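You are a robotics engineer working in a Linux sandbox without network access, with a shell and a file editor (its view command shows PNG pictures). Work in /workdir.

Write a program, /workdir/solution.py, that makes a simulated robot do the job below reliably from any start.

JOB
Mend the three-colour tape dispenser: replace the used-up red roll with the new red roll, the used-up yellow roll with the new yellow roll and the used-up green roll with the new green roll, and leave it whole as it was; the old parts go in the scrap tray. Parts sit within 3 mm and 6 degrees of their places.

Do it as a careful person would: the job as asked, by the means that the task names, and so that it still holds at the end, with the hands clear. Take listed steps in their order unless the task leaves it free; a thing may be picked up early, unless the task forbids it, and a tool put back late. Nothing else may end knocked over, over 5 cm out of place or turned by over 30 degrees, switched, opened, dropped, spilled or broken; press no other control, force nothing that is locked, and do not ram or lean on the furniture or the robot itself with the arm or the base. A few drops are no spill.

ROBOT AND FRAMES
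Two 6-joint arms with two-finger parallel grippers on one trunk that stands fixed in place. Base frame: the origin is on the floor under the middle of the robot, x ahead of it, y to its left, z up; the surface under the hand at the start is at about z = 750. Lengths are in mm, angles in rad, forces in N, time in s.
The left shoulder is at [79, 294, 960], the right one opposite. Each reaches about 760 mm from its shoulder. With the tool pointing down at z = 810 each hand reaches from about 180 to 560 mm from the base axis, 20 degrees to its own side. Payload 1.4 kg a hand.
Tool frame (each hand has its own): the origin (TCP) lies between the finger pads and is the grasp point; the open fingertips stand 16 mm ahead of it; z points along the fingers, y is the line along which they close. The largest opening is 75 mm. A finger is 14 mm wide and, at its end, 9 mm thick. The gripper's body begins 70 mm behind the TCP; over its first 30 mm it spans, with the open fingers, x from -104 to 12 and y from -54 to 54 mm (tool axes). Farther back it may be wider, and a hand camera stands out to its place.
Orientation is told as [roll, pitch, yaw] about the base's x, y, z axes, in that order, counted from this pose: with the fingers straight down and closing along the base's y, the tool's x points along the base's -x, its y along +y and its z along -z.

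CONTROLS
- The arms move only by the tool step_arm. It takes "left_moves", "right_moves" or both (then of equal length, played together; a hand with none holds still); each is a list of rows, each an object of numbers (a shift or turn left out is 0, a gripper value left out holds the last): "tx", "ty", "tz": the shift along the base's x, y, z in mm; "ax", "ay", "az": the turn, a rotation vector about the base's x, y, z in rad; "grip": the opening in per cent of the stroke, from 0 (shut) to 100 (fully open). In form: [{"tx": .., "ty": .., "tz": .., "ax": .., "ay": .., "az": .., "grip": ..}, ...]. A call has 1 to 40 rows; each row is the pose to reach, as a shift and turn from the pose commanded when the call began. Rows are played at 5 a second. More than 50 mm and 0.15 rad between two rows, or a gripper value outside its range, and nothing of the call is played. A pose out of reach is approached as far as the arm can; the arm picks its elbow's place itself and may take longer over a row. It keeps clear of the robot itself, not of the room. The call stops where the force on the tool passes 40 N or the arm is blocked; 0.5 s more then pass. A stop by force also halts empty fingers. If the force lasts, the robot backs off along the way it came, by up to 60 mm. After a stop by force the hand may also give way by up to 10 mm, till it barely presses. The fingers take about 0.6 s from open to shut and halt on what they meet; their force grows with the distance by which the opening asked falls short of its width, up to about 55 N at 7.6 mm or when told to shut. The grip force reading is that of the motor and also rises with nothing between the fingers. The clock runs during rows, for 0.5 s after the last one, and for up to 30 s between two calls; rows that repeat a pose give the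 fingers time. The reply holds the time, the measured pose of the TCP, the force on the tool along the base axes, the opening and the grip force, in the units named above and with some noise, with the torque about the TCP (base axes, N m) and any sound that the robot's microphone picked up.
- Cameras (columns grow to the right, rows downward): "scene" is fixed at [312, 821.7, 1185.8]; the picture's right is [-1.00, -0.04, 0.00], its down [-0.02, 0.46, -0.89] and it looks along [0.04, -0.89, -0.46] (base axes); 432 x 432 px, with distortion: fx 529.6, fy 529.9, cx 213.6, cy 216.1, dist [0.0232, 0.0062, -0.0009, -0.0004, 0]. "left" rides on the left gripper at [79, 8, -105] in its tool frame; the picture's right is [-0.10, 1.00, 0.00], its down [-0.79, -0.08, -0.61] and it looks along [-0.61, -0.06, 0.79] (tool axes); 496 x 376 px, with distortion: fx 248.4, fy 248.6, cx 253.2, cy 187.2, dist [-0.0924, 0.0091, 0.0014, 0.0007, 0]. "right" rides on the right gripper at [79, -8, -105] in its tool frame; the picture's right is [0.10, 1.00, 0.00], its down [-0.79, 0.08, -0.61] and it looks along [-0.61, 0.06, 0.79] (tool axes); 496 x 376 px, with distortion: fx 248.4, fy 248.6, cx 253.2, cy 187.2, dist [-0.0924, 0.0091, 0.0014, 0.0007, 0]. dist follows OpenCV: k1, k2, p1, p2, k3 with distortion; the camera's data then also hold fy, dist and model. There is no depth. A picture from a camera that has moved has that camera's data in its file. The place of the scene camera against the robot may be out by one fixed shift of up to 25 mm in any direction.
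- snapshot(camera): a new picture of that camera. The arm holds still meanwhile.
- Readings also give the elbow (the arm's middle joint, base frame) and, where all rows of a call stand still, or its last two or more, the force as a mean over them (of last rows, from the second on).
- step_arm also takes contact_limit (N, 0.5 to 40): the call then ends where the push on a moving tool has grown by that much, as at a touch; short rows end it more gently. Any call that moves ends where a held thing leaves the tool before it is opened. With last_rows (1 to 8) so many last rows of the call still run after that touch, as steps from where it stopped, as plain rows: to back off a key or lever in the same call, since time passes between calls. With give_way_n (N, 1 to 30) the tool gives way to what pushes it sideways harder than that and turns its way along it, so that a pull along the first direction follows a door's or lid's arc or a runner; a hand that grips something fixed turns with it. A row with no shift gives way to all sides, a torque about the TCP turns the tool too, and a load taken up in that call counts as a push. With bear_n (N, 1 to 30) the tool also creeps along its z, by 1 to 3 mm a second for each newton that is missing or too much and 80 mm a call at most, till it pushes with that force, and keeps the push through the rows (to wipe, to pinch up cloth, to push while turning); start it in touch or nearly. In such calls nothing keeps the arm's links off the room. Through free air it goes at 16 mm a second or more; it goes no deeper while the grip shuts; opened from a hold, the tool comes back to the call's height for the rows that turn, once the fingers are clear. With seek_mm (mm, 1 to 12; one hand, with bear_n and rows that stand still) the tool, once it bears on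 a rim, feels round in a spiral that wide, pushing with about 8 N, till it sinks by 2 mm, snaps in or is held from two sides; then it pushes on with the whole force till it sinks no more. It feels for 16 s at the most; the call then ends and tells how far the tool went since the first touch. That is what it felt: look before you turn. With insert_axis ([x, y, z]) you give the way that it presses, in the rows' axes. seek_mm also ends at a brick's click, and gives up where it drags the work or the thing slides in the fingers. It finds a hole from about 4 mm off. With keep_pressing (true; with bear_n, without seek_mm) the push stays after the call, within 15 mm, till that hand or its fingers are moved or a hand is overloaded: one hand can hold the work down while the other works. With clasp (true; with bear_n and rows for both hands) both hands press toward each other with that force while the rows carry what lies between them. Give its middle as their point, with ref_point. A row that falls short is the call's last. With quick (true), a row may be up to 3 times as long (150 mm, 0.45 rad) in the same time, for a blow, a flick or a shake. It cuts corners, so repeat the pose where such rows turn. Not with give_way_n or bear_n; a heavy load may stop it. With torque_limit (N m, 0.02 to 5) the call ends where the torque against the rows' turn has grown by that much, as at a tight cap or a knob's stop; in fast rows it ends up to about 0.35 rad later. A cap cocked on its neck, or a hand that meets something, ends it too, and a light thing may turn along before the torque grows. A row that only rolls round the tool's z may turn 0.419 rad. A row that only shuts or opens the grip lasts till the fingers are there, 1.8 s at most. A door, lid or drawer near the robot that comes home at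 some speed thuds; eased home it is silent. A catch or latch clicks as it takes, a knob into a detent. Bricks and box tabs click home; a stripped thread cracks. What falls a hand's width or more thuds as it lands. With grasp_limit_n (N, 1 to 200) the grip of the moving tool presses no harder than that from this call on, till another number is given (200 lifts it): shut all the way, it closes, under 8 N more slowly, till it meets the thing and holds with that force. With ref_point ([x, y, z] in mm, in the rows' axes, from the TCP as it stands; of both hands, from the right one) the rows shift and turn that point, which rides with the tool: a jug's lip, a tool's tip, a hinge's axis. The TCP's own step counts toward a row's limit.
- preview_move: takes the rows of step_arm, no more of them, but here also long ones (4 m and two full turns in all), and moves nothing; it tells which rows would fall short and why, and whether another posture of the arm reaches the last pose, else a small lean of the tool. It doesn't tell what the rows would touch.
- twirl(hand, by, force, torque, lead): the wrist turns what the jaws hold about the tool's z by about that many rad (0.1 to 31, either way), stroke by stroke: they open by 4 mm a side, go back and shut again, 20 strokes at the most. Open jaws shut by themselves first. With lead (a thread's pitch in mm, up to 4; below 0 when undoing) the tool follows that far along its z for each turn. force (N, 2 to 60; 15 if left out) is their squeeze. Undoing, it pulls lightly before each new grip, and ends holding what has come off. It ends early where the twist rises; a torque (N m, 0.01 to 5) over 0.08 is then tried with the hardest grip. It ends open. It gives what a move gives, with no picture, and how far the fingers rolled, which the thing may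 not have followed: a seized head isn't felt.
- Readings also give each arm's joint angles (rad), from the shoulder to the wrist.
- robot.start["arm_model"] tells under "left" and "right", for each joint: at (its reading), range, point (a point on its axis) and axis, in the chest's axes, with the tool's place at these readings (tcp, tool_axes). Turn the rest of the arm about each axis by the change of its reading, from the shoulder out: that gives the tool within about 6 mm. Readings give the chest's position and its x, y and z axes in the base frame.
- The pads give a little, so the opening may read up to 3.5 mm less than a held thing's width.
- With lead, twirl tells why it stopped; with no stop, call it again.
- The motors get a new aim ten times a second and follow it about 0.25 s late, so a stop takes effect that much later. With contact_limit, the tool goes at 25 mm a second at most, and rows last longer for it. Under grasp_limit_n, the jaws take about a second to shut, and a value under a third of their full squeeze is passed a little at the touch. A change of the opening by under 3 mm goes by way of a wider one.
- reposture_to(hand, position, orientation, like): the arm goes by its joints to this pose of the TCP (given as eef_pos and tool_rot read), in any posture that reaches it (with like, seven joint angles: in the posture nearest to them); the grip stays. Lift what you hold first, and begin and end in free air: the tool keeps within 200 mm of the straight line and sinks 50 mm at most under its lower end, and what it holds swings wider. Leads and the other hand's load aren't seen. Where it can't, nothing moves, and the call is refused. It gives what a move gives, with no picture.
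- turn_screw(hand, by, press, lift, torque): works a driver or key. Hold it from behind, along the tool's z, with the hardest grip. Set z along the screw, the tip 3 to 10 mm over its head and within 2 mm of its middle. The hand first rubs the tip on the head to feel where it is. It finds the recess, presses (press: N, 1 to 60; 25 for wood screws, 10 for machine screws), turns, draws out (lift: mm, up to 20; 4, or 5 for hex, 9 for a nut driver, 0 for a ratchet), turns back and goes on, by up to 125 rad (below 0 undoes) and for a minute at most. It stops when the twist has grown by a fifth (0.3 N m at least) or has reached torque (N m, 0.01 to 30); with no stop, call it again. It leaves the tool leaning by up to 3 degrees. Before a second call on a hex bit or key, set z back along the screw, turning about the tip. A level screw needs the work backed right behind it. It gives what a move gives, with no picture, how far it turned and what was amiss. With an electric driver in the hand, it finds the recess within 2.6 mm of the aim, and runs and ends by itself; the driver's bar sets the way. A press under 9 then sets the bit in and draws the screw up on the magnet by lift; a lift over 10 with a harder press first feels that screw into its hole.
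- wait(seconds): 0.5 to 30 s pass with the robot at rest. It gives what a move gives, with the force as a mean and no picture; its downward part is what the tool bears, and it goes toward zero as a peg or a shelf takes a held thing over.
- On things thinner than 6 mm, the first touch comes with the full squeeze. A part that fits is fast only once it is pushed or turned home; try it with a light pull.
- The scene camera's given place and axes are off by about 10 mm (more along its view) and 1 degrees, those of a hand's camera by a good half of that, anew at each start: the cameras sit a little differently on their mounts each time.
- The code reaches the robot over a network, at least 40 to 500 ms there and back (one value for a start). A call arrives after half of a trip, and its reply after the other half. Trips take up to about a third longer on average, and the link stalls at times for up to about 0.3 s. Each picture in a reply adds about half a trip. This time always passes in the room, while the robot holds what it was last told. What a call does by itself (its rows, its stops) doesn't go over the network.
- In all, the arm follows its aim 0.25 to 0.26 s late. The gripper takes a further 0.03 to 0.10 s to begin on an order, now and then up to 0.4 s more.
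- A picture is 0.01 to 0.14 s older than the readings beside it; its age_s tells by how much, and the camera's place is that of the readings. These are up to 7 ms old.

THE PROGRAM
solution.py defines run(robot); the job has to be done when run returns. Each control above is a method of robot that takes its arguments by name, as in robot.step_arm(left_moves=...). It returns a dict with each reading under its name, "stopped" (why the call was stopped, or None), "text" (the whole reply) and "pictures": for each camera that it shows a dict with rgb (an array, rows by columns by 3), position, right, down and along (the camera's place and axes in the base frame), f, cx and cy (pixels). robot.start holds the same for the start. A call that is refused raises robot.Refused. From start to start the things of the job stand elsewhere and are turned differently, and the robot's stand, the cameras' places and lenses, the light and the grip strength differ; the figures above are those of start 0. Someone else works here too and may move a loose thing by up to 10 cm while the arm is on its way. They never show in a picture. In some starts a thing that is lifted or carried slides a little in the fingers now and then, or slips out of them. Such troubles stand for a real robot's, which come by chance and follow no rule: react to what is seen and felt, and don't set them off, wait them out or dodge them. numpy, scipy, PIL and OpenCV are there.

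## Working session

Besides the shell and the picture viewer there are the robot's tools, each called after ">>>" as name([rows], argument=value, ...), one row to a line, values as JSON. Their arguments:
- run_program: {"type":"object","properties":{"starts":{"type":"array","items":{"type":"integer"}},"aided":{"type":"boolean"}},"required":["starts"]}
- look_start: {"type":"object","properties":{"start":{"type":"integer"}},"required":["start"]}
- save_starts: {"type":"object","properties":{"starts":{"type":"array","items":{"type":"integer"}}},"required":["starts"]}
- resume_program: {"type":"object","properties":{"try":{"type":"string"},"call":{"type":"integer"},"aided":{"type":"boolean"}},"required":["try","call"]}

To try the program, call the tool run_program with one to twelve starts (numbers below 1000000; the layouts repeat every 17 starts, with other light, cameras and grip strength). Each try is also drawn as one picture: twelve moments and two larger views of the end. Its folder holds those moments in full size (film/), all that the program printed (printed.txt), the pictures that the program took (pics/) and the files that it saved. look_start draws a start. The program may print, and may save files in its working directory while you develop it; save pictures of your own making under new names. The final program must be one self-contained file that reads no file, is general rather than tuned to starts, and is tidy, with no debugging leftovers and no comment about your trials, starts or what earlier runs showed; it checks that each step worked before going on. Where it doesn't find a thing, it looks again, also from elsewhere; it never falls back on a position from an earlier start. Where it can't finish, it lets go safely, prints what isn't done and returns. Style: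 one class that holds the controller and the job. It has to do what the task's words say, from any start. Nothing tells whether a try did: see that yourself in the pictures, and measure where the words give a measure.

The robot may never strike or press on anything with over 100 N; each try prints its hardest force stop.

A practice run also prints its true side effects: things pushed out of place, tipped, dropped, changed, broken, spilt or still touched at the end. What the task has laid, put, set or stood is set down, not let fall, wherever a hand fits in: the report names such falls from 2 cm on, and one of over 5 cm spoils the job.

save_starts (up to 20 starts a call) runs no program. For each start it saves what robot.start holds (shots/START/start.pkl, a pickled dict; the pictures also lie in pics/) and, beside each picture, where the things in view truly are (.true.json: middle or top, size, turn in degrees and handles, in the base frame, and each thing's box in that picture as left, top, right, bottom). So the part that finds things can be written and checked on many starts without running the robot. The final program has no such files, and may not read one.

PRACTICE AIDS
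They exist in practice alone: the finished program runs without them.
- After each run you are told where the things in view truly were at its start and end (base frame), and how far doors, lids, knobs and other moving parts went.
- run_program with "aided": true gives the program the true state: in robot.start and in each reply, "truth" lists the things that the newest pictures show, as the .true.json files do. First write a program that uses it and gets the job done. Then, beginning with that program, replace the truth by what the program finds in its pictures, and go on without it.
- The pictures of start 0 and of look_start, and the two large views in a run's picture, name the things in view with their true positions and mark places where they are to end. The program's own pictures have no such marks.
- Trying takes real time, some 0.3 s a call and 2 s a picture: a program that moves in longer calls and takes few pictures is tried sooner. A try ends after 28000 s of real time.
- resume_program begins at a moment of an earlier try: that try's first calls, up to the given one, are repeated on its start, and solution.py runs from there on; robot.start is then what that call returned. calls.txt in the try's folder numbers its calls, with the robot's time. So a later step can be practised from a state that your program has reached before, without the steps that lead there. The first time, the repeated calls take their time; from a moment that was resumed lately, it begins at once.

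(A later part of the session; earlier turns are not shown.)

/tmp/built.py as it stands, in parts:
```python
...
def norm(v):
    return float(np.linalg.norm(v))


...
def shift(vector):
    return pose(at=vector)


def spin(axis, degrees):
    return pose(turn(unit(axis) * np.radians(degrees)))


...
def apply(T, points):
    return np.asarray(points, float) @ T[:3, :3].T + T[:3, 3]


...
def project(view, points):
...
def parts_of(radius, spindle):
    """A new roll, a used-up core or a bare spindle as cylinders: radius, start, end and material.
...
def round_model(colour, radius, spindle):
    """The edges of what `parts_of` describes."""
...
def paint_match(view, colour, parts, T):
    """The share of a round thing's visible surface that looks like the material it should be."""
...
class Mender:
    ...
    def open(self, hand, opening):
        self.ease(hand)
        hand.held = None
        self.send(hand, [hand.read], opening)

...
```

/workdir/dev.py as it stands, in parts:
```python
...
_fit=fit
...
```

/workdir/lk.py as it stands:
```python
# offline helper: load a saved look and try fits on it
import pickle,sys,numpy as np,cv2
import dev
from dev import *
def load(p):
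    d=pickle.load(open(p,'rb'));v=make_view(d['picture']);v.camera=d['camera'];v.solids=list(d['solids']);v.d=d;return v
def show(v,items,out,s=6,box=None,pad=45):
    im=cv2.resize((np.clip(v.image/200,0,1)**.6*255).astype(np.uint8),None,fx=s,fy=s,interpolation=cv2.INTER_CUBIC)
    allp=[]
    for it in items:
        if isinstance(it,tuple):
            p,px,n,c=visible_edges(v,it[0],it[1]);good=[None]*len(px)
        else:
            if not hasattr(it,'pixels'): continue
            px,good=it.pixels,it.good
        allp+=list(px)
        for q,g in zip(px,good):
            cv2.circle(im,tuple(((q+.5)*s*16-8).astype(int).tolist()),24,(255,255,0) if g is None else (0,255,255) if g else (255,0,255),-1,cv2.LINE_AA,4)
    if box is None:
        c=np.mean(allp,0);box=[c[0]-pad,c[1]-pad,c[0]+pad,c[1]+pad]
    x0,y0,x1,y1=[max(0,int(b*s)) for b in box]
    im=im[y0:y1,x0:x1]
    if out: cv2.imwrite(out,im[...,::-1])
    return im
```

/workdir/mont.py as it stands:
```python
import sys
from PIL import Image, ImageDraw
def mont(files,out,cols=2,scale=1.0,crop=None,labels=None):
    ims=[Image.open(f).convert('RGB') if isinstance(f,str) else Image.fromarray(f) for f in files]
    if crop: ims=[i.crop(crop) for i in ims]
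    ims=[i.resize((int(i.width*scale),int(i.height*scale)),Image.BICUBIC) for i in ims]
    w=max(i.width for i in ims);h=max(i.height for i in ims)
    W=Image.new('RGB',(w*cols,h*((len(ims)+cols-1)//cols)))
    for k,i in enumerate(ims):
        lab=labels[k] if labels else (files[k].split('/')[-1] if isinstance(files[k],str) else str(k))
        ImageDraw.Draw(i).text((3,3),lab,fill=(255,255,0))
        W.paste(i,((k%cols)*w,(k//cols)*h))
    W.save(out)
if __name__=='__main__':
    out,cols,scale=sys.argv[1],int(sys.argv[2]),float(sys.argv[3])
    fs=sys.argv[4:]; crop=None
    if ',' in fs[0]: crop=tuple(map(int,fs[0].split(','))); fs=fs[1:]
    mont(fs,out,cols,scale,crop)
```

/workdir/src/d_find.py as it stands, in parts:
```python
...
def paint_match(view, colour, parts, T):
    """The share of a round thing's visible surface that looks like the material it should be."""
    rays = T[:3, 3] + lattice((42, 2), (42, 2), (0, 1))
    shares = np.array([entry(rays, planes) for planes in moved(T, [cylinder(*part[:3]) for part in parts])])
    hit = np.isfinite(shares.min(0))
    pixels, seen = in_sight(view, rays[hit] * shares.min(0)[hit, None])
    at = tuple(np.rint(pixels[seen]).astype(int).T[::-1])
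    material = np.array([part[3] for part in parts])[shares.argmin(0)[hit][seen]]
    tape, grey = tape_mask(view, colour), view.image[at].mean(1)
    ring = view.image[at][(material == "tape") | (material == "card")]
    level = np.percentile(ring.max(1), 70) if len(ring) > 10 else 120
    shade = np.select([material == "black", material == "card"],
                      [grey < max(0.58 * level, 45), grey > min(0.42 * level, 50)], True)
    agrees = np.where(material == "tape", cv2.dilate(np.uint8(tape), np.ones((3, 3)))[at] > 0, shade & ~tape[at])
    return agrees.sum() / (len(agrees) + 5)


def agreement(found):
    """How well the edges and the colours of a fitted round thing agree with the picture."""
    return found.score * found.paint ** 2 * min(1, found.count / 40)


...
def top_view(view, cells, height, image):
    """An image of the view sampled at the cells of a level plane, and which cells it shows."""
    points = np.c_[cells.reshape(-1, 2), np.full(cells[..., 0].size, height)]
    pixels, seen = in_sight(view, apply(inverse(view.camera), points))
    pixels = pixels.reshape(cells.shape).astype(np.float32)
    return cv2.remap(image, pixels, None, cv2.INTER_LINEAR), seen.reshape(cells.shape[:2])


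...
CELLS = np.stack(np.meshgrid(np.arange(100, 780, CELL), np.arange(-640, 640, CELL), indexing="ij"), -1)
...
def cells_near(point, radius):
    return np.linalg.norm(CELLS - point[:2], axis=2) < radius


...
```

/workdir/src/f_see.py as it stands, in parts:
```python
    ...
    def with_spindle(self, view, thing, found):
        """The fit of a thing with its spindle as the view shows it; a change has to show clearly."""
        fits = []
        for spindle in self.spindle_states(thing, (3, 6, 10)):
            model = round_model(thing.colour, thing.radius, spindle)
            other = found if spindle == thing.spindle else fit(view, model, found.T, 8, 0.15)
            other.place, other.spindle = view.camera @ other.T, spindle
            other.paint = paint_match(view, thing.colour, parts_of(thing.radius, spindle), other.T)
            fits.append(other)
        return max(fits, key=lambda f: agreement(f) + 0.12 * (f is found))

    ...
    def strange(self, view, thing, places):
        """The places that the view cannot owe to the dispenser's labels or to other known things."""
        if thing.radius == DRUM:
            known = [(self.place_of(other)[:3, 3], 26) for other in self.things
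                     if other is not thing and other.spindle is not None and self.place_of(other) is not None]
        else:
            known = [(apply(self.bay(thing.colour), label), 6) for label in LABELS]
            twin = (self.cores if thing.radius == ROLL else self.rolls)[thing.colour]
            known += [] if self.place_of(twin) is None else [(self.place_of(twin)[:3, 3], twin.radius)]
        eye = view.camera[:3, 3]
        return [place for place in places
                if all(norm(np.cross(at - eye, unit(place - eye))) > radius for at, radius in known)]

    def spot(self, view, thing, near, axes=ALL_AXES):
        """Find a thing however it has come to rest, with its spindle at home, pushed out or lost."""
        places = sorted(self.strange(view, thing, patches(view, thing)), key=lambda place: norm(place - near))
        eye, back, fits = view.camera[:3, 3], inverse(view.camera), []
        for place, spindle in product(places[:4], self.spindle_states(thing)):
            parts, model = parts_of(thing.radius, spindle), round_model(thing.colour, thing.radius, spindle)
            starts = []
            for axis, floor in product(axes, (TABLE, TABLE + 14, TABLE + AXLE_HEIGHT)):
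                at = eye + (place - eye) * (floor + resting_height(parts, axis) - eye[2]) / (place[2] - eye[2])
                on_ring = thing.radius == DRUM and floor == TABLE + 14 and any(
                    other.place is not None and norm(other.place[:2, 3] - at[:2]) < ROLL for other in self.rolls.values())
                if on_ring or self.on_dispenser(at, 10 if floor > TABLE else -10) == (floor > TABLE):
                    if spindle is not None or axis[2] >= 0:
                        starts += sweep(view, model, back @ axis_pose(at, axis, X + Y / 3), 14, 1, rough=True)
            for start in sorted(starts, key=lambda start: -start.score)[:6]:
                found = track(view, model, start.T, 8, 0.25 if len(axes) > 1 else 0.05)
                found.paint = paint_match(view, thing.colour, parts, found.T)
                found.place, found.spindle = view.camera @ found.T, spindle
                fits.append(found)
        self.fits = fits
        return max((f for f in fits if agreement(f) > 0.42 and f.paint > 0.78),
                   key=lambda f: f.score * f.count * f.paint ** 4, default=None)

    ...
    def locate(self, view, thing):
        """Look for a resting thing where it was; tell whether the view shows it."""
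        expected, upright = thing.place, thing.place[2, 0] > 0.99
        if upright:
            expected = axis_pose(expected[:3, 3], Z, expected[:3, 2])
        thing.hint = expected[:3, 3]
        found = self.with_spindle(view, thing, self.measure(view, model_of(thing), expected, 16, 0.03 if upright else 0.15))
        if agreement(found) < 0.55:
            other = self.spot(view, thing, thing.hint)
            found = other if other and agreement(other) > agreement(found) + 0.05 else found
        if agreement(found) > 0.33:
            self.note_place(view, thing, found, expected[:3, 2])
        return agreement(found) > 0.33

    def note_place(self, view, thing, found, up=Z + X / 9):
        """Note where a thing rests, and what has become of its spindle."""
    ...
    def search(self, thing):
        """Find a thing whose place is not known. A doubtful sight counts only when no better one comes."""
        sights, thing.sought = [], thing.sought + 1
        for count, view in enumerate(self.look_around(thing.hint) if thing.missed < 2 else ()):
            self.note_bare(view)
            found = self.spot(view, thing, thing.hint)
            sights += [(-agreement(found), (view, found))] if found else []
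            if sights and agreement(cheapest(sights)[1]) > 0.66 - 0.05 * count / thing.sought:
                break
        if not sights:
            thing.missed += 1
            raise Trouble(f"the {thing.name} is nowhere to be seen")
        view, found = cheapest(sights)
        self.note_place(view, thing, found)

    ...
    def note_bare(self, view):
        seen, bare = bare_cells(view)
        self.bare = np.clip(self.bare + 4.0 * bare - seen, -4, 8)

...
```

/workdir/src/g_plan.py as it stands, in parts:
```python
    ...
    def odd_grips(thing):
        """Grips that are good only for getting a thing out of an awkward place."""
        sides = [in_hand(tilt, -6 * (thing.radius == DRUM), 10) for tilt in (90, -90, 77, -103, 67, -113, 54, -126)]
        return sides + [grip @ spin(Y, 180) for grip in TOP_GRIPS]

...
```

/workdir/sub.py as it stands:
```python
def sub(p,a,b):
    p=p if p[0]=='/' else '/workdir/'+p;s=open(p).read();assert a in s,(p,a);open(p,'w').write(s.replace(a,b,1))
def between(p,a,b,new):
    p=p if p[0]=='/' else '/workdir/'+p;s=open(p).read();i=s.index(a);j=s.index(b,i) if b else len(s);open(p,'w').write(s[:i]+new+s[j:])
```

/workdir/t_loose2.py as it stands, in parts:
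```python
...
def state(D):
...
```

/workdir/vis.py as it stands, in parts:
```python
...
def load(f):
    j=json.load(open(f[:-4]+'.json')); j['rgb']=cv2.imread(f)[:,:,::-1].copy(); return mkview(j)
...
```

```bash
cd /workdir; for s in 18 19 20; do ./S2 028:$s 34; done
```

```text
#### runs/028_start18
[35] == set_aside right
[52] DROP used-up red roll old lift [335.5 -31.9 846.8]
[59] spot v59 used-up red roll FOUND [336.8 -35.5 795.3] ax[ 34 -16 -93] sp 0 0.62/88 paint 0.83
[75] RECOVER the used-up red roll is not where it was
[121] spot v121 used-up red roll FOUND [333.7 -31.5 794.9] ax[ 1 -5 -100] sp 0 0.78/94 paint 0.87
[131] state v131 used-up red roll 0->None 0.76/101 paint 0.94 (was 0.51 0.90)
[131] RECOVER the spindle has fallen out of the used-up red roll
[158] spot v158 spindle of the red roll FOUND [430. 66.4 786.4] ax[ 12 -32 -94] sp 0 0.55/41 paint 0.97
[161] spot v161 spindle of the red roll FOUND [444.2 88.4 759.2] ax[-90 39 19] sp 0 0.57/42 paint 0.95
[169] RECOVER the left hand does not get hold of the spindle of the red roll
[176] spot v176 spindle of the red roll FOUND [441.8 104.5 771.4] ax[ -3 4 -100] sp 0 0.56/41 paint 0.94
[176] RECOVER the spindle of the red roll is out of the left hand's reach
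[185] RECOVER the spindle of the red roll is not where it was
[197] spot v197 spindle of the red roll FOUND [450.4 104.9 765.9] ax[ 67 -49 56] sp 0 0.51/38 paint 0.95
[199] spot v199 spindle of the red roll FOUND [451.3 102.1 769.4] ax[ 41 -20 -89] sp 0 0.54/34 paint 0.97
[207] spot v207 spindle of the red roll FOUND [610.3 308.9 766.8] ax[-26 96 7] sp 0 0.60/45 paint 0.98
[209] RECOVER the spindle of the red roll is not where it was
[216] spot v216 spindle of the red roll FOUND [608.1 322.8 766.3] ax[-27 -96 -3] sp 0 0.57/42 paint 0.95
[218] spot v218 spindle of the red roll FOUND [612.3 319. 761.3] ax[ 4 100 2] sp 0 0.51/38 paint 0.96
[222] spot v222 spindle of the red roll FOUND [595.5 319.3 774.3] ax[ 76 44 -48] sp 0 0.76/31 paint 0.95
[226] spot v226 spindle of the red roll FOUND [446.7 102.4 774.4] ax[ 47 -25 -85] sp 0 0.66/37 paint 0.95
[228] spot v228 spindle of the red roll FOUND [592.7 329. 776.2] ax[ 75 26 -60] sp 0 0.67/47 paint 0.93
[230] RECOVER the spindle of the red roll is not where it was
[236] spot v236 spindle of the red roll FOUND [593.6 321. 777.9] ax[ 83 1 -56] sp 0 0.61/40 paint 0.97
[238] spot v238 spindle of the red roll FOUND [600.9 315.1 773.7] ax[ 70 -40 -59] sp 0 0.58/36 paint 0.98
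[240] spot v240 spindle of the red roll FOUND [611.4 317.5 762.5] ax[ 6 100 3] sp 0 0.51/38 paint 0.96
[244] spot v244 spindle of the red roll FOUND [596.6 319.6 774. ] ax[ 75 44 -49] sp 0 0.65/31 paint 0.95
[246] spot v246 spindle of the red roll FOUND [448.7 101.6 771.6] ax[ 42 -20 -88] sp 0 0.56/33 paint 0.97
[248] spot v248 spindle of the red roll FOUND [590.5 327.8 775.3] ax[ 50 -74 -45] sp 0 0.89/42 paint 0.97
[250] spot v250 spindle of the red roll FOUND [437.1 153.9 777.8] ax[-42 -72 -55] sp 0 0.65/36 paint 0.94
[252] RECOVER the spindle of the red roll is not where it was
[258] spot v258 spindle of the red roll FOUND [449. 100.2 768.4] ax[ 29 -40 -87] sp 0 0.61/38 paint 0.85
[262] spot v262 spindle of the red roll FOUND [455.9 108.4 773.3] ax[ 37 -25 -89] sp 0 0.58/40 paint 0.90
[268] spot v268 spindle of the red roll FOUND [445.2 103.2 773.6] ax[ 39 -20 -90] sp 0 0.58/37 paint 0.94
#### runs/028_start19
[36] RECOVER the right hand does not get hold of the new red roll
[51] == set_aside right
[151] DROP new red roll fast row 17/19 [326.5 157.5 862.1]
[157] spot v157 new red roll FOUND [339.7 153.1 796.3] ax[ 69 -49 54] sp None 0.51/97 paint 0.98
[161] spot v161 new red roll FOUND [327.6 159.3 807.1] ax[-75 54 -38] sp 0 0.77/139 paint 0.96
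[283] DROP new yellow roll fast row 2/19 [331.6 -24.1 925.5]
[290] spot v290 new yellow roll FOUND [307. 9.7 769.2] ax[20 44 87] sp 0 0.82/129 paint 0.97
[334] == set_aside right
[404] DROP new green roll loose row 12/17 [364. -23.2 907.4]
[410] spot v410 new green roll FOUND [399.3 -55.8 764.1] ax[ 5 0 100] sp 15.0 0.74/115 paint 0.86
[415] spot v415 new green roll FOUND [404.8 -54.9 762.9] ax[ -3 4 100] sp 15.0 0.91/39 paint 0.79
[420] RECOVER the new green roll is not where it was
[427] spot v427 new green roll FOUND [400.3 -56.7 762.6] ax[ 6 -2 100] sp 15.0 0.68/105 paint 0.88
[434] spot v434 new green roll FOUND [404.8 -55.2 762.6] ax[-11 -7 99] sp None 1.00/71 paint 0.94
[434] RECOVER the spindle has fallen out of the new green roll
[441] spot v441 spindle of the green roll FOUND [405.7 -52.9 769.9] ax[ -3 -8 100] sp 0 0.78/43 paint 0.98
[443] spot v443 spindle of the green roll FOUND [400.5 -41.3 772.5] ax[ 20 -97 10] sp 0 0.55/36 paint 0.95
[443] RECOVER the spindle of the green roll is out of the right hand's reach
[450] spot v450 spindle of the green roll FOUND [406.7 -68.3 771. ] ax[ 9 -99 -8] sp 0 0.60/44 paint 0.94
[452] spot v452 spindle of the green roll FOUND [401.9 -71.7 769.8] ax[17 97 17] sp 0 0.65/39 paint 0.95
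[454] spot v454 spindle of the green roll FOUND [405.6 -59.7 771.4] ax[ 6 23 97] sp 0 0.77/40 paint 0.95
[454] RECOVER the spindle of the green roll is out of the left hand's reach
[462] spot v462 spindle of the green roll FOUND [400.4 -50.3 777.3] ax[-20 39 -90] sp 0 0.63/44 paint 0.97
[462] RECOVER the spindle of the green roll is out of the right hand's reach
[468] spot v468 spindle of the green roll FOUND [402.3 -45.6 785.6] ax[ 15 -49 86] sp 0 0.74/40 paint 0.86
[471] spot v471 spindle of the green roll FOUND [404.9 -53.5 771.6] ax[ 6 5 100] sp 0 0.86/42 paint 0.96
[474] spot v474 spindle of the green roll FOUND [403.8 -44.4 772.9] ax[ -3 -88 48] sp 0 0.59/32 paint 0.95
[476] RECOVER the spindle of the green roll is not where it was
[483] spot v483 spindle of the green roll FOUND [405.2 -52.6 769.7] ax[ -5 -3 100] sp 0 0.87/48 paint 0.98
[485] spot v485 spindle of the green roll FOUND [398.1 -45.6 769.4] ax[ -8 30 -95] sp 0 0.58/42 paint 0.97
[485] RECOVER the spindle of the green roll is out of the right hand's reach
[491] spot v491 spindle of the green roll FOUND [402.9 -54.5 782.1] ax[ 8 1 100] sp 0 0.95/42 paint 0.95
[493] spot v493 spindle of the green roll FOUND [395.5 -45.5 768.8] ax[-17 31 -94] sp 0 0.59/42 paint 0.97
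[495] spot v495 spindle of the green roll FOUND [404.6 -47. 777.6] ax[ 9 -55 83] sp 0 0.79/44 paint 0.90
#### runs/028_start20
[32] == set_aside right
[107] DROP new red roll loose row 13/22 [436.4 -63. 912.6]
[113] spot v113 new red roll FOUND [458.6 -94.5 764.2] ax[ 4 -2 100] sp 15.0 0.76/118 paint 0.91
[116] spot v116 new red roll FOUND [460.3 -91.5 763.9] ax[ 1 9 100] sp 15.0 0.81/135 paint 0.94
[119] spot v119 new red roll FOUND [459.4 -94.4 762. ] ax[ 7 -8 99] sp 15.0 0.78/120 paint 0.81
[178] spot v178 new yellow roll FOUND [559.9 182.8 761.8] ax[ 0 -1 100] sp None 0.84/157 paint 0.92
[191] == set_aside left
[266] DROP new yellow roll loose row 8/12 [406.3 -41.6 916.3]
[272] spot v272 new yellow roll FOUND [430. -32. 758.1] ax[ 0 0 100] sp None 0.89/174 paint 0.97
[272] RECOVER the spindle has fallen out of the new yellow roll
[278] spot v278 spindle of the yellow roll FOUND [478. 11.9 778.5] ax[ 6 6 -100] sp 0 0.95/70 paint 0.89
[289] RECOVER the left hand does not get hold of the spindle of the yellow roll
[346] RECOVER the left arm stopped: stopped in row 1 (left hand): the force on the tool passed its limit at 40 N (the readings are from
[362] == set_aside left
[373] RECOVER the spindle of the yellow roll is not where it was
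[387] == set_aside right
[465] DROP new green roll loose row 1/14 [ 336.2 -315.4 901.2]
[471] spot v471 new green roll FOUND [ 333.8 -320.2 759.3] ax[-8 -7 99] sp 15.0 0.72/118 paint 0.87
[473] spot v473 new green roll FOUND [ 330.9 -319.3 758.5] ax[ -4 -6 100] sp 15.0 0.85/126 paint 0.92
[475] spot v475 new green roll FOUND [ 334.1 -319.6 756.9] ax[ 1 1 100] sp 15.0 0.60/97 paint 0.89
[538] spot v538 spindle of the yellow roll FOUND [458.2 88.1 772.5] ax[ 5 -4 -100] sp 0 0.80/57 paint 0.95
[548] RECOVER the left hand does not get hold of the spindle of the yellow roll
[565] == set_aside left
[578] spot v578 spindle of the yellow roll FOUND [464.2 171.1 772.8] ax[ 6 -6 -100] sp 0 0.62/35 paint 0.92
[578] RECOVER the spindle of the yellow roll is out of the left hand's reach
[592] RECOVER the left hand does not get hold of the spindle of the yellow roll
[609] RECOVER the left arm stopped: stopped in row 1 (left hand): the force on the tool passed its limit at 40 N (the readings are from
[625] RECOVER the left hand does not get hold of the spindle of the yellow roll
[625] ABORT too many recoveries
[625] UNFINISHED
```

```bash
cd /workdir; ./V 28 19:410 415 420 427 434 443 20:113 278 280 289 18:59 75 121 131 185; ./L 028:20 | awk '/^\[27[89]/,/^\[347/' | cut -c1-150 | head -60
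```

```text
missing 20 280
missing 20 289
[278 t569]   spot v278 spindle of the yellow roll FOUND [478.   11.9 778.5] ax[   6    6 -100] sp 0 0.95/70 paint 0.89
[278 t569] == pick left spindle of the yellow roll
[281 t583]   measure v281 0.89/66 [485.7  18.8 771.8] ax[   1   -1 -100] off [1.3 1.3 3.3] 0.7deg
[285 t589]   approach left to 0 err [ 1.3 -0.7 -0.4] q3 1.03
[288 t592]   settle left 3 calls err [-0.6  0.6 -2.5] 0.3deg True
[289 t594]   shut left for 25.0 w 28.7 False other moved 
[289 t594] RECOVER the left hand does not get hold of the spindle of the yellow roll
[289 t594]   truth [('ribbed spindle', [477.0, 17.0, 781.0], 3), ('yellow roll', [421.0, -34.0, 759.0], 0), ('green roll', [465.0, -294.0, 759.0], 0),
[294 t600]   holds [(None, 40.9), (None, 36.3)]
[294 t600] == thread yellow
[294 t600] == pick left spindle of the yellow roll
[296 t605]   measure v296 0.87/65 [476.3  20.7 772.1] ax[   1    2 -100] off [-11.6   3.2   3.6] 1.4deg
[300 t611]   approach left to 0 err [-0.2 -0.5 -0.2] q3 1.26
[301 t613]   shut left for 25.0 w 28.2 False other moved 
[301 t613] RECOVER the left hand does not get hold of the spindle of the yellow roll
[301 t613]   truth [('ribbed spindle', [466.0, 20.0, 774.0], 2), ('yellow roll', [421.0, -34.0, 759.0], 0), ('green roll', [465.0, -294.0, 759.0], 0),
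[306 t620]   holds [(None, 40.5), (None, 47.8)]
[306 t620] == thread yellow
[306 t620] == pick left spindle of the yellow roll
[308 t626]   measure v308 0.88/65 [475.1  28.9 771.8] ax[   1   -1 -100] off [-0.8 11.4  3.3] 0.7deg
[312 t632]   approach left to 0 err [ 0.5  1.  -1.5] q3 1.14
[315 t636]   settle left 3 calls err [-0.4 -0.1 -1.2] 0.3deg True
[316 t638]   shut left for 25.0 w 28.3 False other moved 
[316 t638] RECOVER the left hand does not get hold of the spindle of the yellow roll
[316 t638]   truth [('ribbed spindle', [457.0, 25.0, 773.0], 25), ('yellow roll', [421.0, -34.0, 759.0], 0), ('green roll', [465.0, -294.0, 759.0], 0)
[321 t645]   holds [(None, 40.2), (None, 59.8)]
[321 t645] == thread yellow
[321 t645] == pick left spindle of the yellow roll
[324 t653]   measure v324 0.88/64 [479.9  26.5 771. ] ax[   0   -3 -100] off [ 2.5 -2.6  2.5] 1.5deg
[328 t659]   approach left to 0 err [-0.3 -0.3 -0.4] q3 0.95
[329 t661]   shut left for 25.0 w 28.9 False other moved 
[329 t661] RECOVER the left hand does not get hold of the spindle of the yellow roll
[329 t661]   truth [('ribbed spindle', [472.0, 25.0, 776.0], 7), ('yellow roll', [421.0, -34.0, 759.0], 0), ('green roll', [465.0, -294.0, 759.0], 0),
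[334 t668]   holds [(None, 40.9), (None, 71.6)]
[334 t668] == thread yellow
[334 t668] == pick left spindle of the yellow roll
[336 t673]   measure v336 0.86/63 [480.2  39.9 770.1] ax[   0   -1 -100] off [ 1.2 14.9  1.6] 0.5deg
[338 t676]   measure v338 0.86/64 [480.5  42.2 771.8] ax[   1   -1 -100] off [-0.3  3.2  3.3] 1.1deg
[342 t681]   approach left to 0 err [-0.4  1.5  0.2] q3 1.20
[345 t684]   settle left 3 calls err [-0.1 -1.6 -0.3] 0.3deg True
[346 t686] !! step_arm stopped in row 1 (left hand): the force on the tool passed its limit at 40 N (the readings are from after the stop); the comman
[346 t686] RECOVER the left arm stopped: stopped in row 1 (left hand): the force on the tool passed its limit at 40 N (the readings are from after the
[346 t686]   truth [('ribbed spindle', [477.0, 35.0, 781.0], 5), ('yellow roll', [421.0, -34.0, 759.0], 0), ('green roll', [465.0, -294.0, 759.0], 0),
[351 t694]   holds [(None, 37.2), (None, 74.7)]
[351 t694] == thread yellow
[351 t694] == pick left spindle of the yellow roll
[353 t696]   measure v353 0.78/56 [485.8  41.7 774.5] ax[-23  -2 -97] off [3.1 0.7 6. ] 13.4deg
[355 t699]   measure v355 0.92/68 [483.2  45.5 778.7] ax[-33   0 -94] off [-3.4  4.2  5.1] 4.3deg
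[359 t705]   approach left to 0 err [-0.5  0.4 -0.4] q3 1.72
[360 t707]   shut left for 25.0 w 23.6 True other moved 
[362 t709]   held spindle of the yellow roll 0.69/34 [4.8 0.1 8.4] ax[78  0 63] was [ 1.6 -0.  12.3] ax[81  0 59] w 23.6 sp 0
[362 t709] == hand_over left
[362 t709]   meeting None
[362 t709] == set_aside left
[362 t709] == hand_over left
[362 t709]   meeting None
[364 t720]   held spindle of the yellow roll 0.80/39 [5.8 0.2 4.8] ax[71  0 70] was [5.1 0.2 5.9] ax[70  0 71] w 23.6 sp 0
[364 t720] == put_down left
[368 t726]   approach left to 1 err [-1.1 -0.6  3.8] q3 1.43
[370 t729] == pick left spindle of the yellow roll
```

```bash
cd /workdir; ./V 28 19:410 415 420 427 434 443 20:113 278 281 296 18:59 75 121 131 185; python3 - <<'E'
import pickle
for n in('272_r','278_l','281_l','296_l','308_l','324_l'):
    try: D=pickle.load(open(f'/workdir/runs/028_start20/dbg/{n}.pkl','rb'));print(n,[(t['centre'],t['tilt']) for t in D['truth'] if t['name']=='ribbed spindle' and t['centre'][2]<790])
    except Exception as e: print(e)
E
```

```text
272_r [([476.0, 15.0, 769.0], 0)]
[Errno 2] No such file or directory: '/workdir/runs/028_start20/dbg/278_l.pkl'
281_l [([476.0, 15.0, 769.0], 0)]
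296_l [([466.0, 19.0, 769.0], 0)]
308_l [([467.0, 26.0, 769.0], 0)]
324_l [([470.0, 25.0, 769.0], 0)]
```

View /workdir/v/m.jpg

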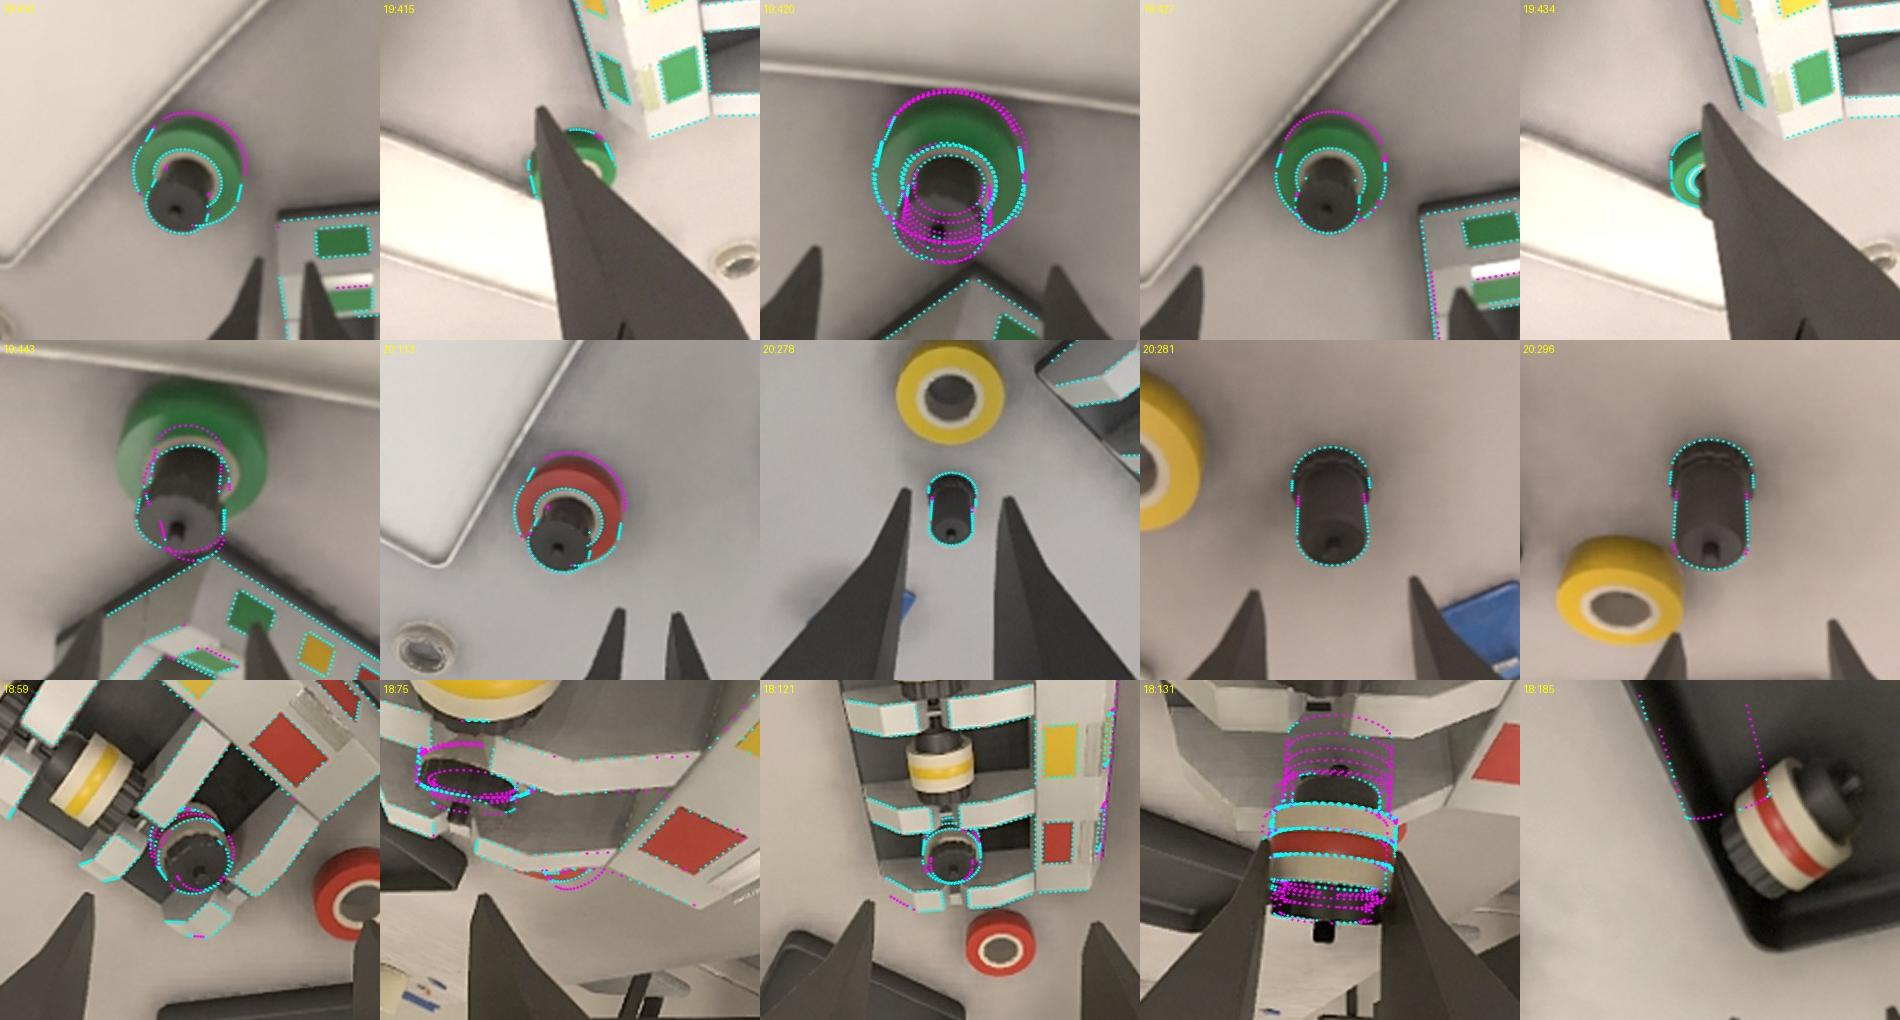

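```bash
cd /workdir; ./L 028:19 | awk '/^\[410/,/^\[421/' | cut -c1-150 | head -20; cat > t_a.py <<'E'
from lk import *
from mont import mont
v=load('runs/028_start19/dbg/420_r.pkl');print([(t['name'],t['centre'],t['tilt']) for t in v.d['truth'] if 'green' in t['name'] or 'ribbed' in t['name'] or 'three' in t['name']],apply(v.d['dispenser'],(0,23,-17)))
ims=[]
for T,g,s,c in v.d['fits']: print((v.camera@T)[:3,3],(v.camera@T)[:3,0]*100,(v.camera@g)[:3,3],round(s,2),c)
g=v.d['fits'][1][1]
for sp in(0,6,10,12,15,18):
    f=dev._fit(v,round_model('green',ROLL,sp),g,16,.03);print(sp,(v.camera@f.T)[:3,3],round(f.score,2),f.count,round(paint_match(v,'green',parts_of(ROLL,sp),f.T),2));ims.append(show(v,[f],None,4,pad=60))
c=project(v,g[:3,3]);ims.append(show(v,[],None,4,[c[0]-60,c[1]-60,c[0]+60,c[1]+60]))
mont(ims[3:],'v/m.jpg',4,1.0)
E
python3 t_a.py
```

```text
[410 t809]   spot v410 new green roll FOUND [399.3 -55.8 764.1] ax[  5   0 100] sp 15.0 0.74/115 paint 0.86
[413 t820]   spot v413 new green roll none [401.9 -50.2 765.6] ax[ 4 11 99] sp 15.0 0.81/127 paint 0.76
[415 t829]   spot v415 new green roll FOUND [404.8 -54.9 762.9] ax[ -3   4 100] sp 15.0 0.91/39 paint 0.79
[417 t836]   spot v417 new green roll none [403.3 -51.  759.4] ax[  2   0 100] sp 15.0 0.57/94 paint 0.82
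[417 t836] == pick right new green roll
[420 t852]   measure v420 0.50/79 [402.5 -53.5 757.7] ax[  0  -1 100] off [-2.3  1.3 -5.2] 0.4deg
[420 t852]   state v420 new green roll 15.0->15.0 0.50/79 paint 0.80 (was 0.50 0.80)
[420 t852]   spot v420 new green roll none [402.  -56.5 762. ] ax[  9  -3 100] sp 15.0 0.55/86 paint 0.78
[420 t852] RECOVER the new green roll is not where it was
[420 t852]   truth [('ribbed spindle', [395.0, -53.0, 774.0], 175), ('green roll', [394.0, -53.0, 759.0], 0), ('used-up red roll', [535.0, 324.0, 771.
[425 t863]   holds [(None, 71.0), (None, 74.9)]
[425 t863] == seat green
[425 t863] == search new green roll
[427 t866]   spot v427 new green roll FOUND [400.3 -56.7 762.6] ax[  6  -2 100] sp 15.0 0.68/105 paint 0.88
[430 t877]   spot v430 new green roll none [401.9 -50.7 764.2] ax[  5   8 100] sp 15.0 0.83/131 paint 0.75
[432 t883]   spot v432 new green roll none [403.4 -51.6 759.8] ax[  1   0 100] sp 15.0 0.62/104 paint 0.82
[434 t891]   spot v434 new green roll FOUND [404.8 -55.2 762.6] ax[-11  -7  99] sp None 1.00/71 paint 0.94
[434 t891] RECOVER the spindle has fallen out of the new green roll
[434 t891]   truth [('ribbed spindle', [395.0, -53.0, 774.0], 175), ('green roll', [394.0, -53.0, 759.0], 0), ('used-up red roll', [535.0, 324.0, 771.
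[438 t900]   holds [(None, 74.9), (None, 74.9)]
[('three-colour tape dispenser', [349.0, 109.0, 778.0], 0), ('ribbed spindle', [318.0, 159.0, 795.0], 90), ('ribbed spindle', [362.0, 128.0, 795.0], 90), ('ribbed spindle', [395.0, -53.0, 774.0], 175), ('green roll', [394.0, -53.0, 759.0], 0), ('used-up green roll', [489.0, 335.0, 771.0], 90)] [358.4 107.3 777.3]
[372.1 126.3 794.3] [-81.2  58.4  -0.4] [374.2 126.6 796.4] 0.9 187
[402.5 -53.5 757.7] [ -0.4  -0.5 100. ] [404.8 -54.9 762.9] 0.5 79
[402.6 -52.8 757.1] [-1.6 -2.8 99.9] [402.5 -53.5 757.7] 0.51 86
[402.6 -52.8 757.2] [-1.6 -2.8 99.9] [402.5 -53.5 757.7] 0.52 88
[402.6 -52.9 757.2] [ -1.4  -2.6 100. ] [402.5 -53.5 757.7] 0.5 84
[402.6 -52.9 757.2] [ -1.   -2.5 100. ] [402.5 -53.5 757.7] 0.54 83
[402.6 -53.1 757.4] [ -0.9  -2.3 100. ] [402.5 -53.5 757.7] 0.54 106
[402.  -56.5 762. ] [ 9.3 -2.6 99.5] [402.  -56.5 762. ] 0.55 86
0 [402.5 -53.3 757.5] 0.48 82 0.72
6 [402.5 -53.4 757.6] 0.5 82 0.78
10 [402.5 -53.4 757.5] 0.52 80 0.79
12 [402.5 -53.5 757.6] 0.51 79 0.79
15 [402.5 -53.5 757.7] 0.5 79 0.8
18 [402.5 -53.4 757.5] 0.51 82 0.79
```

View /workdir/v/m.jpg

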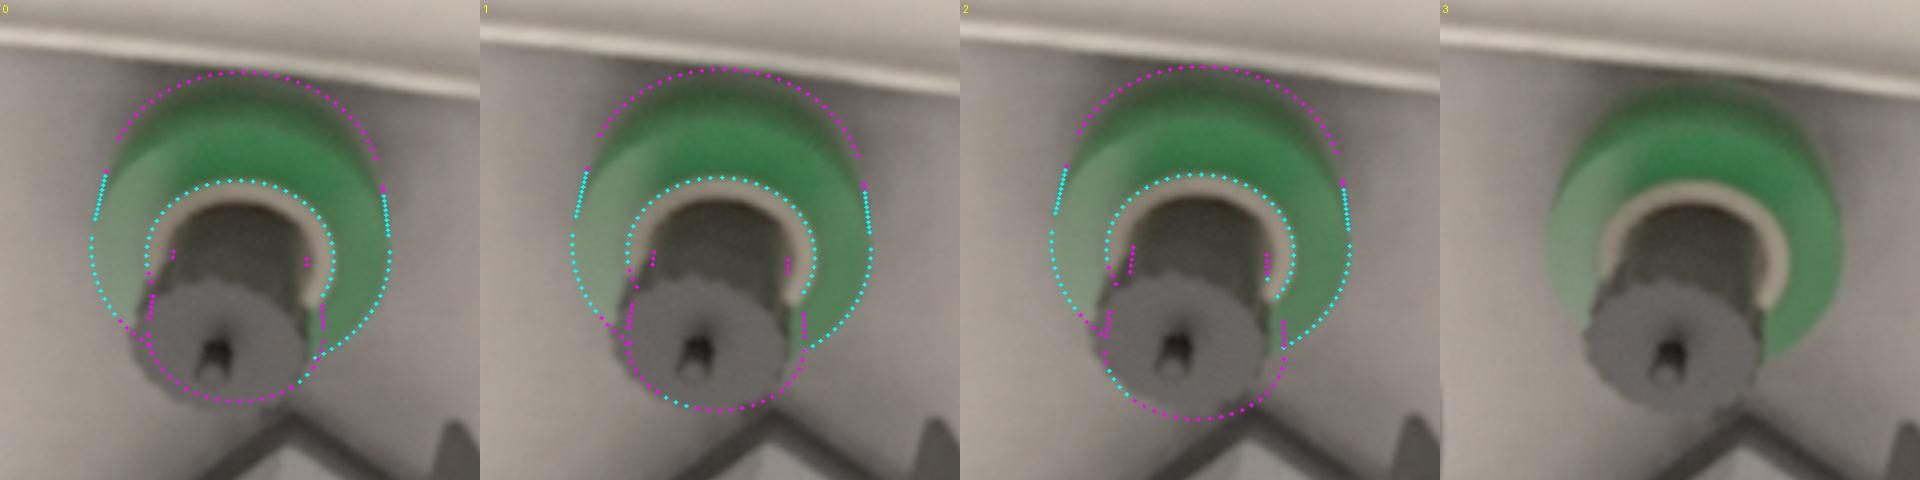

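```bash
cd /workdir; python3 - <<'E'
from sub import *
sub('src/d_find.py','''    """The share of a round thing's visible surface that looks like the material it should be."""''','''    """The share of a round thing's visible surface that looks like the material it should be,
    and the share of it that is visible."""''')
sub('src/d_find.py',"    return agrees.sum() / (len(agrees) + 5)\n","    return agrees.sum() / (len(agrees) + 5), seen.sum() / (len(seen) + 1)\n")
sub('src/f_see.py',"other.paint = paint_match(view, thing.colour, parts_of(thing.radius, spindle), other.T)\n            fits.append(other)\n        return max(fits, key=",
"""other.paint, _ = paint_match(view, thing.colour, parts_of(thing.radius, spindle), other.T)
            fits.append(other)
        fits = [f for f in fits if (f.spindle is None) == (thing.spindle is None) or f.paint > found.paint + 0.07]
        return max(fits, key=""")
sub('src/f_see.py',"found.paint = paint_match(view, thing.colour, parts, found.T)","found.paint, found.shown = paint_match(view, thing.colour, parts, found.T)")
sub('src/f_see.py',"if agreement(f) > 0.42 and f.paint > 0.78)","if agreement(f) > 0.42 and f.paint > 0.7 and f.shown > 0.6)")
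sub('src/f_see.py',"""        if agreement(found) > 0.33:
            self.note_place(view, thing, found, expected[:3, 2])
        return agreement(found) > 0.33
""","""        if agreement(found) < (0.4 if thing.radius == DRUM else 0.24):
            return False
        self.note_place(view, thing, found, expected[:3, 2])
        return True
""")
sub('src/f_see.py',"""        sights, thing.sought = [], thing.sought + 1
""","""        sights, roll, thing.sought = [], self.rolls[thing.colour], thing.sought + 1
""")
sub('src/f_see.py',"""            self.note_bare(view)
            found = self.spot(view, thing, thing.hint)
""","""            self.note_bare(view)
            if thing.radius == DRUM and roll.place is not None and count < 3:
                found = self.spot(view, roll, roll.place[:3, 3])
                if found and found.spindle is not None and agreement(found) > 0.5:
                    self.note_place(view, roll, found)
            found = self.spot(view, thing, thing.hint)
""")
sub('src/f_see.py','''        """The places that the view cannot owe to the dispenser's labels or to other known things."""
        if thing.radius == DRUM:
''','''        """The places that the view cannot owe to the dispenser's labels, to other known things or to dark clutter."""
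        if thing.radius == DRUM:
            dark = top_view(view, CELLS, TABLE, view.image.mean(2))
            places = [place for place in places if (dark[0] < 65)[dark[1] & cells_near(place, 60)].mean() < 0.4]
''')
sub('src/g_plan.py',"return sides + [grip @ spin(Y, 180) for grip in TOP_GRIPS]","return sides + [shift(Z * 6 * (thing.radius == DRUM)) @ grip @ spin(Y, 180) for grip in TOP_GRIPS]")
E
cat > t_a.py <<'E'
from t_loose2 import *
L=pickle.load(open('/tmp/loose2.pkl','rb'))
def dk(v,p):
    g,s=top_view(v,CELLS,TABLE,v.image.mean(2));k=s&cells_near(p,60);return f'{(g<65)[k].mean():.2f}/{(g<50)[k].mean():.2f}/{(g<0.55*np.percentile(g[s],70))[k].mean():.2f}'
print([dk(v:=load(f),np.array(t['centre'])+state(v.d).off) for f,t in L])
import re
for l in open('runs/028_start18/log.txt'):
    m=re.search(r'spot v(\d+) spindle.*FOUND \[([^\]]*)\]',l)
    if m:
        f=glob.glob(f'runs/028_start18/dbg/{m.group(1)}_*.pkl')
        if f: p=np.array(m.group(2).split(),float);print(p[:2].round(),dk(load(f[0]),p),end='; ')
E
python3 t_a.py; ./S2 028:23 40 | tail -22
```

```text
['0.27/0.10/0.27', '0.38/0.35/0.47', '0.41/0.28/0.43', '0.35/0.19/0.43', '0.41/0.27/0.51', '0.43/0.28/0.42', '0.21/0.14/0.21', '0.30/0.22/0.37', '0.32/0.24/0.39', '0.42/0.34/0.49', '0.23/0.17/0.23', '0.31/0.20/0.33', '0.26/0.17/0.38', '0.40/0.39/0.41', '0.28/0.15/0.25', '0.30/0.22/0.29', '0.26/0.25/0.26', '0.24/0.20/0.27', '0.21/0.15/0.24', '0.24/0.18/0.24', '0.16/0.13/0.16', '0.15/0.11/0.15', '0.23/0.18/0.26', '0.03/0.01/0.15', '0.16/0.11/0.16', '0.14/0.09/0.14', '0.96/0.79/0.98', '0.88/0.82/0.90', '0.84/0.78/0.86', '0.59/0.53/0.62', '0.63/0.53/0.63', '0.64/0.58/0.64', '0.18/0.15/0.18', '0.16/0.11/0.15']
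[430.  66.] 0.31/0.26/0.30; [444.  88.] 0.43/0.40/0.44; [442. 104.] 0.52/0.48/0.56; [450. 105.] 0.45/0.43/0.47; [451. 102.] 0.40/0.39/0.40; [610. 309.] 0.46/0.39/0.45; [608. 323.] 0.48/0.38/0.48; [612. 319.] 0.50/0.42/0.58; [596. 319.] 0.24/0.18/0.29; [447. 102.] 0.43/0.39/0.43; [593. 329.] 0.28/0.22/0.31; [594. 321.] 0.33/0.28/0.34; [601. 315.] 0.39/0.32/0.39; [611. 318.] 0.48/0.40/0.57; [597. 320.] 0.25/0.20/0.31; [449. 102.] 0.41/0.39/0.42; [590. 328.] 0.35/0.29/0.37; [437. 154.] 0.99/0.54/0.99; [449. 100.] 0.48/0.47/0.51; [456. 108.] 0.54/0.33/0.55; [445. 103.] 0.43/0.40/0.43; [454. 100.] 0.39/0.32/0.44; [611. 307.] 0.47/0.41/0.46; [ 575. -120.] 0.21/0.01/0.20; [121] DROP new red roll loose lift [459.8 0.1 818.9]
[128] spot v128 new red roll FOUND [458.9 0.1 760.8] ax[ -3 1 100] sp 15.0 0.93/158 paint 0.94
[203] DROP used-up yellow roll old row 11/21 [362.5 2.1 908.3]
[209] spot v209 used-up yellow roll FOUND [559.5 155.9 760.1] ax[ 95 -32 -1] sp 0 0.78/107 paint 0.87
[212] spot v212 used-up yellow roll FOUND [552.6 159.3 768.9] ax[ 95 -31 3] sp 0 0.92/71 paint 0.95
[334] == set_aside right
[384] spot v384 used-up green roll FOUND [317. 188.9 764. ] ax[ 20 -98 4] sp None 0.66/104 paint 0.89
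[413] DROP new green roll loose row 16/18 [394.2 29.2 913.3]
[420] spot v420 new green roll FOUND [389.9 90.1 770.3] ax[39 2 92] sp None 0.73/144 paint 0.95
[420] RECOVER the spindle has fallen out of the new green roll
[436] == set_aside left
[446] spot v446 spindle of the green roll FOUND [372.8 93.6 774.6] ax[ 4 -4 -100] sp 0 0.81/57 paint 0.97
[450] spot v450 spindle of the green roll FOUND [373.2 104.4 771.8] ax[ 14 -41 -90] sp 0 0.70/35 paint 0.97
[459] RECOVER the left hand does not get hold of the spindle of the green roll
[469] spot v469 spindle of the green roll FOUND [394.2 89.1 773.2] ax[-37 -10 -93] sp 0 0.85/50 paint 0.98
[479] RECOVER the right hand does not get hold of the spindle of the green roll
[529] !!  row 1 (right hand): the held thing left the tool
[529] RECOVER the right arm stopped: stopped in row 1 (right hand): the held thing left the tool
[539] spot v539 spindle of the green roll FOUND [308.9 94.2 762.8] ax[ 98 -16 13] sp 0 0.98/61 paint 0.98
[539] RECOVER the spindle of the green roll is out of the left hand's reach
[577] == set_aside left
[701] DONE
```

```bash
cd /workdir; python3 - <<'E'
from sub import *
sub('src/f_see.py','''        """The places that the view cannot owe to the dispenser's labels, to other known things or to dark clutter."""
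        if thing.radius == DRUM:
            dark = top_view(view, CELLS, TABLE, view.image.mean(2))
            places = [place for place in places if (dark[0] < 65)[dark[1] & cells_near(place, 60)].mean() < 0.4]
''','''        """The places that the view cannot owe to the dispenser's labels or to other known things."""
        if thing.radius == DRUM:
''')
sub('src/f_see.py',"""            sights += [(-agreement(found), (view, found))] if found else []
""","""            if found and (thing.radius > DRUM or agreement(found) > 0.57):
                sights.append((-agreement(found), (view, found)))
""")
E
cat > H <<'E'
#!/usr/bin/env python3
# H run:start name : when a thing's true place changed
import sys,pickle,numpy as np
r,s=sys.argv[1].split(':');calls=pickle.load(open(f'/workdir/runs/{int(r):03d}_start{s}/calls.pkl','rb'));last=None;seen=0
for n,(k,kw,res) in enumerate(calls,1):
    for t in res.get('truth',[]):
        if t['name']==sys.argv[2] and 'centre' in t:
            p=np.array(t['centre'])
            if last is None or np.linalg.norm(p-last)>float(sys.argv[3] if len(sys.argv)>3 else 2): print(f'{seen}..{n}',p.astype(int).tolist(),t.get('yaw'),t.get('tilt'),end=' | ');last=p
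            seen=n
print()
E
chmod +x H; ./H 28:23 "scrap tray"; ./H 28:18 "scrap tray";  ./L 028:23 | awk '/^\[3[4-9][0-9]/' | grep -v settle | cut -c1-130 | head -40
```

```text
0..1 [355, 173, 762] -81.0 0 | 412..413 [354, 175, 762] -80.0 0 | 454..455 [363, 170, 762] -80.0 0 | 455..456 [368, 167, 762] -80.0 0 | 457..458 [373, 164, 762] -80.0 0 | 461..462 [377, 163, 762] -80.0 0 | 462..463 [380, 166, 762] -80.0 0 | 475..476 [382, 167, 762] -80.0 0 | 476..477 [384, 169, 762] -80.0 0 | 483..484 [389, 182, 762] -80.0 0 | 491..492 [391, 184, 762] -80.0 0 | 492..493 [393, 186, 762] -80.0 0 | 506..507 [397, 189, 762] -79.0 0 | 508..509 [397, 195, 762] -81.0 0 | 510..511 [396, 188, 762] -80.0 0 | 515..516 [399, 193, 762] -81.0 0 | 
0..1 [422, 154, 762] -120.0 0 | 141..142 [423, 158, 762] -119.0 0 | 166..167 [420, 158, 762] -120.0 0 | 168..169 [424, 166, 777] -119.0 13 | 171..172 [425, 169, 762] -119.0 0 | 
[340 t734]   approach right to 1 err [-1.3  0.7 -0.4] q3 1.13
[342 t737] == pick left used-up green roll
[349 t753]   approach left to 0 err [-0.3  0.2  1.2] q3 1.34
[353 t758]   shut left for 34.0 w 33.0 True other moved 
[355 t760]   held used-up green roll 0.86/87 [ 1.6 -0.6 10.2] ax[ 91   1 -41] was [ 1.7 -0.   9.1] ax[ 92   0 -40] w 33.0 sp 0
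[355 t760]   meeting ('[330.  30. 905.] ax[-66 -38  64]', 'room 3.5 body 4.3 grip', '[ 3.9 -0.  28.6] ax[-41   0 -91]', 'q', array
[355 t760] == meet left
[357 t769]   held used-up green roll 0.83/82 [ 1.8 -0.5 10.2] ax[ 91   0 -42] was [ 1.6 -0.6 10.2] ax[ 91   0 -41] w 33.0 sp 0
[360 t780]   measure v360 0.73/68 [328.1  27.  910.7] ax[-67 -40  62] off [-4.  -2.4  3.2] 1.5deg
[362 t784]   approach right to 26 err [0.6 0.1 1.3] q3 2.46
[363 t784]   measure v363 0.86/77 [329.5  26.3 911. ] ax[-68 -41  61] off [ 1.4 -0.8  0.3] 0.8deg
[367 t790]   approach right to 0 err [-0.7 -0.   0.4] q3 2.46
[368 t792]   shut right for 30.0 w 29.0 True other moved [-0.   0.1  0. ]
[369 t792]   shut right for 30.0 w 28.5 True other moved [-0.   0.1  0. ]
[370 t795] !! step_arm None ['heard: pop']
[372 t798]   held used-up green roll 0.71/92 [ 2.6 -0.4  9.5] ax[ 92   0 -39] was [ 1.8 -0.5 10.2] ax[ 91   0 -42] w 33.0 sp None
[372 t798] == scrap green
[377 t815]   held used-up green roll 0.70/89 [ 2.8 -0.2  9.2] ax[ 93  -1 -37] was [ 2.6 -0.4  9.5] ax[ 92   0 -39] w 33.0 sp None
[377 t815]   measure v377 0.85/70 [352.4 176.9 749.5] ax[99 17  2] off [-0.2 -1.8 -1. ] 1.0deg
[377 t815]   measure v377 0.63/102 [406.2 188.4 768.5] ax[-99 -17  -3] off [-1.5  0.   1. ] 0.1deg
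[377 t815]   measure v377 0.62/36 [331.9 150.8 768.6] ax[ 83 -56   5] off [ 1.2 -0.7 -2.5] 3.7deg
[377 t815] == put_down left
[381 t823]   approach left to 1 err [-0.2 -0.3  0.2] q3 2.40
[384 t826]   measure v384 0.68/106 [316.2 196.4 770.7] ax[-18  98   2] off [-6.2 -1.7 -0.1] 1.3deg
[384 t826]   spot v384 used-up green roll FOUND [317.  188.9 764. ] ax[ 20 -98   4] sp None 0.66/104 paint 0.89
[384 t826] == thread green
[388 t840]   held spindle of the green roll 1.00/52 [ 4.3  0.  30.1] ax[-34   0 -94] was [ 3.   0.  29.1] ax[-40   0 -92] w 28.5 s
[388 t840]   measure v388 0.92/181 [463.5   2.  759.6] ax[  0   0 100] off [-0.5 -2.   0.1] 0.3deg
[390 t843]   approach right to 29 err [ 1.5 -0.   2. ] q3 1.25
[391 t843]   held spindle of the green roll 0.90/47 [ 4.1  0.  30.3] ax[-35   0 -94] was [ 4.3  0.  30.1] ax[-34   0 -94] w 28.5 s
[391 t843]   measure v391 0.89/136 [463.5   2.1 759.6] ax[ -1  -1 100] off [0.  0.1 0. ] 0.7deg
[398 t851]   approach right to 1 err [0.4 0.2 1.9] q3 1.30
```

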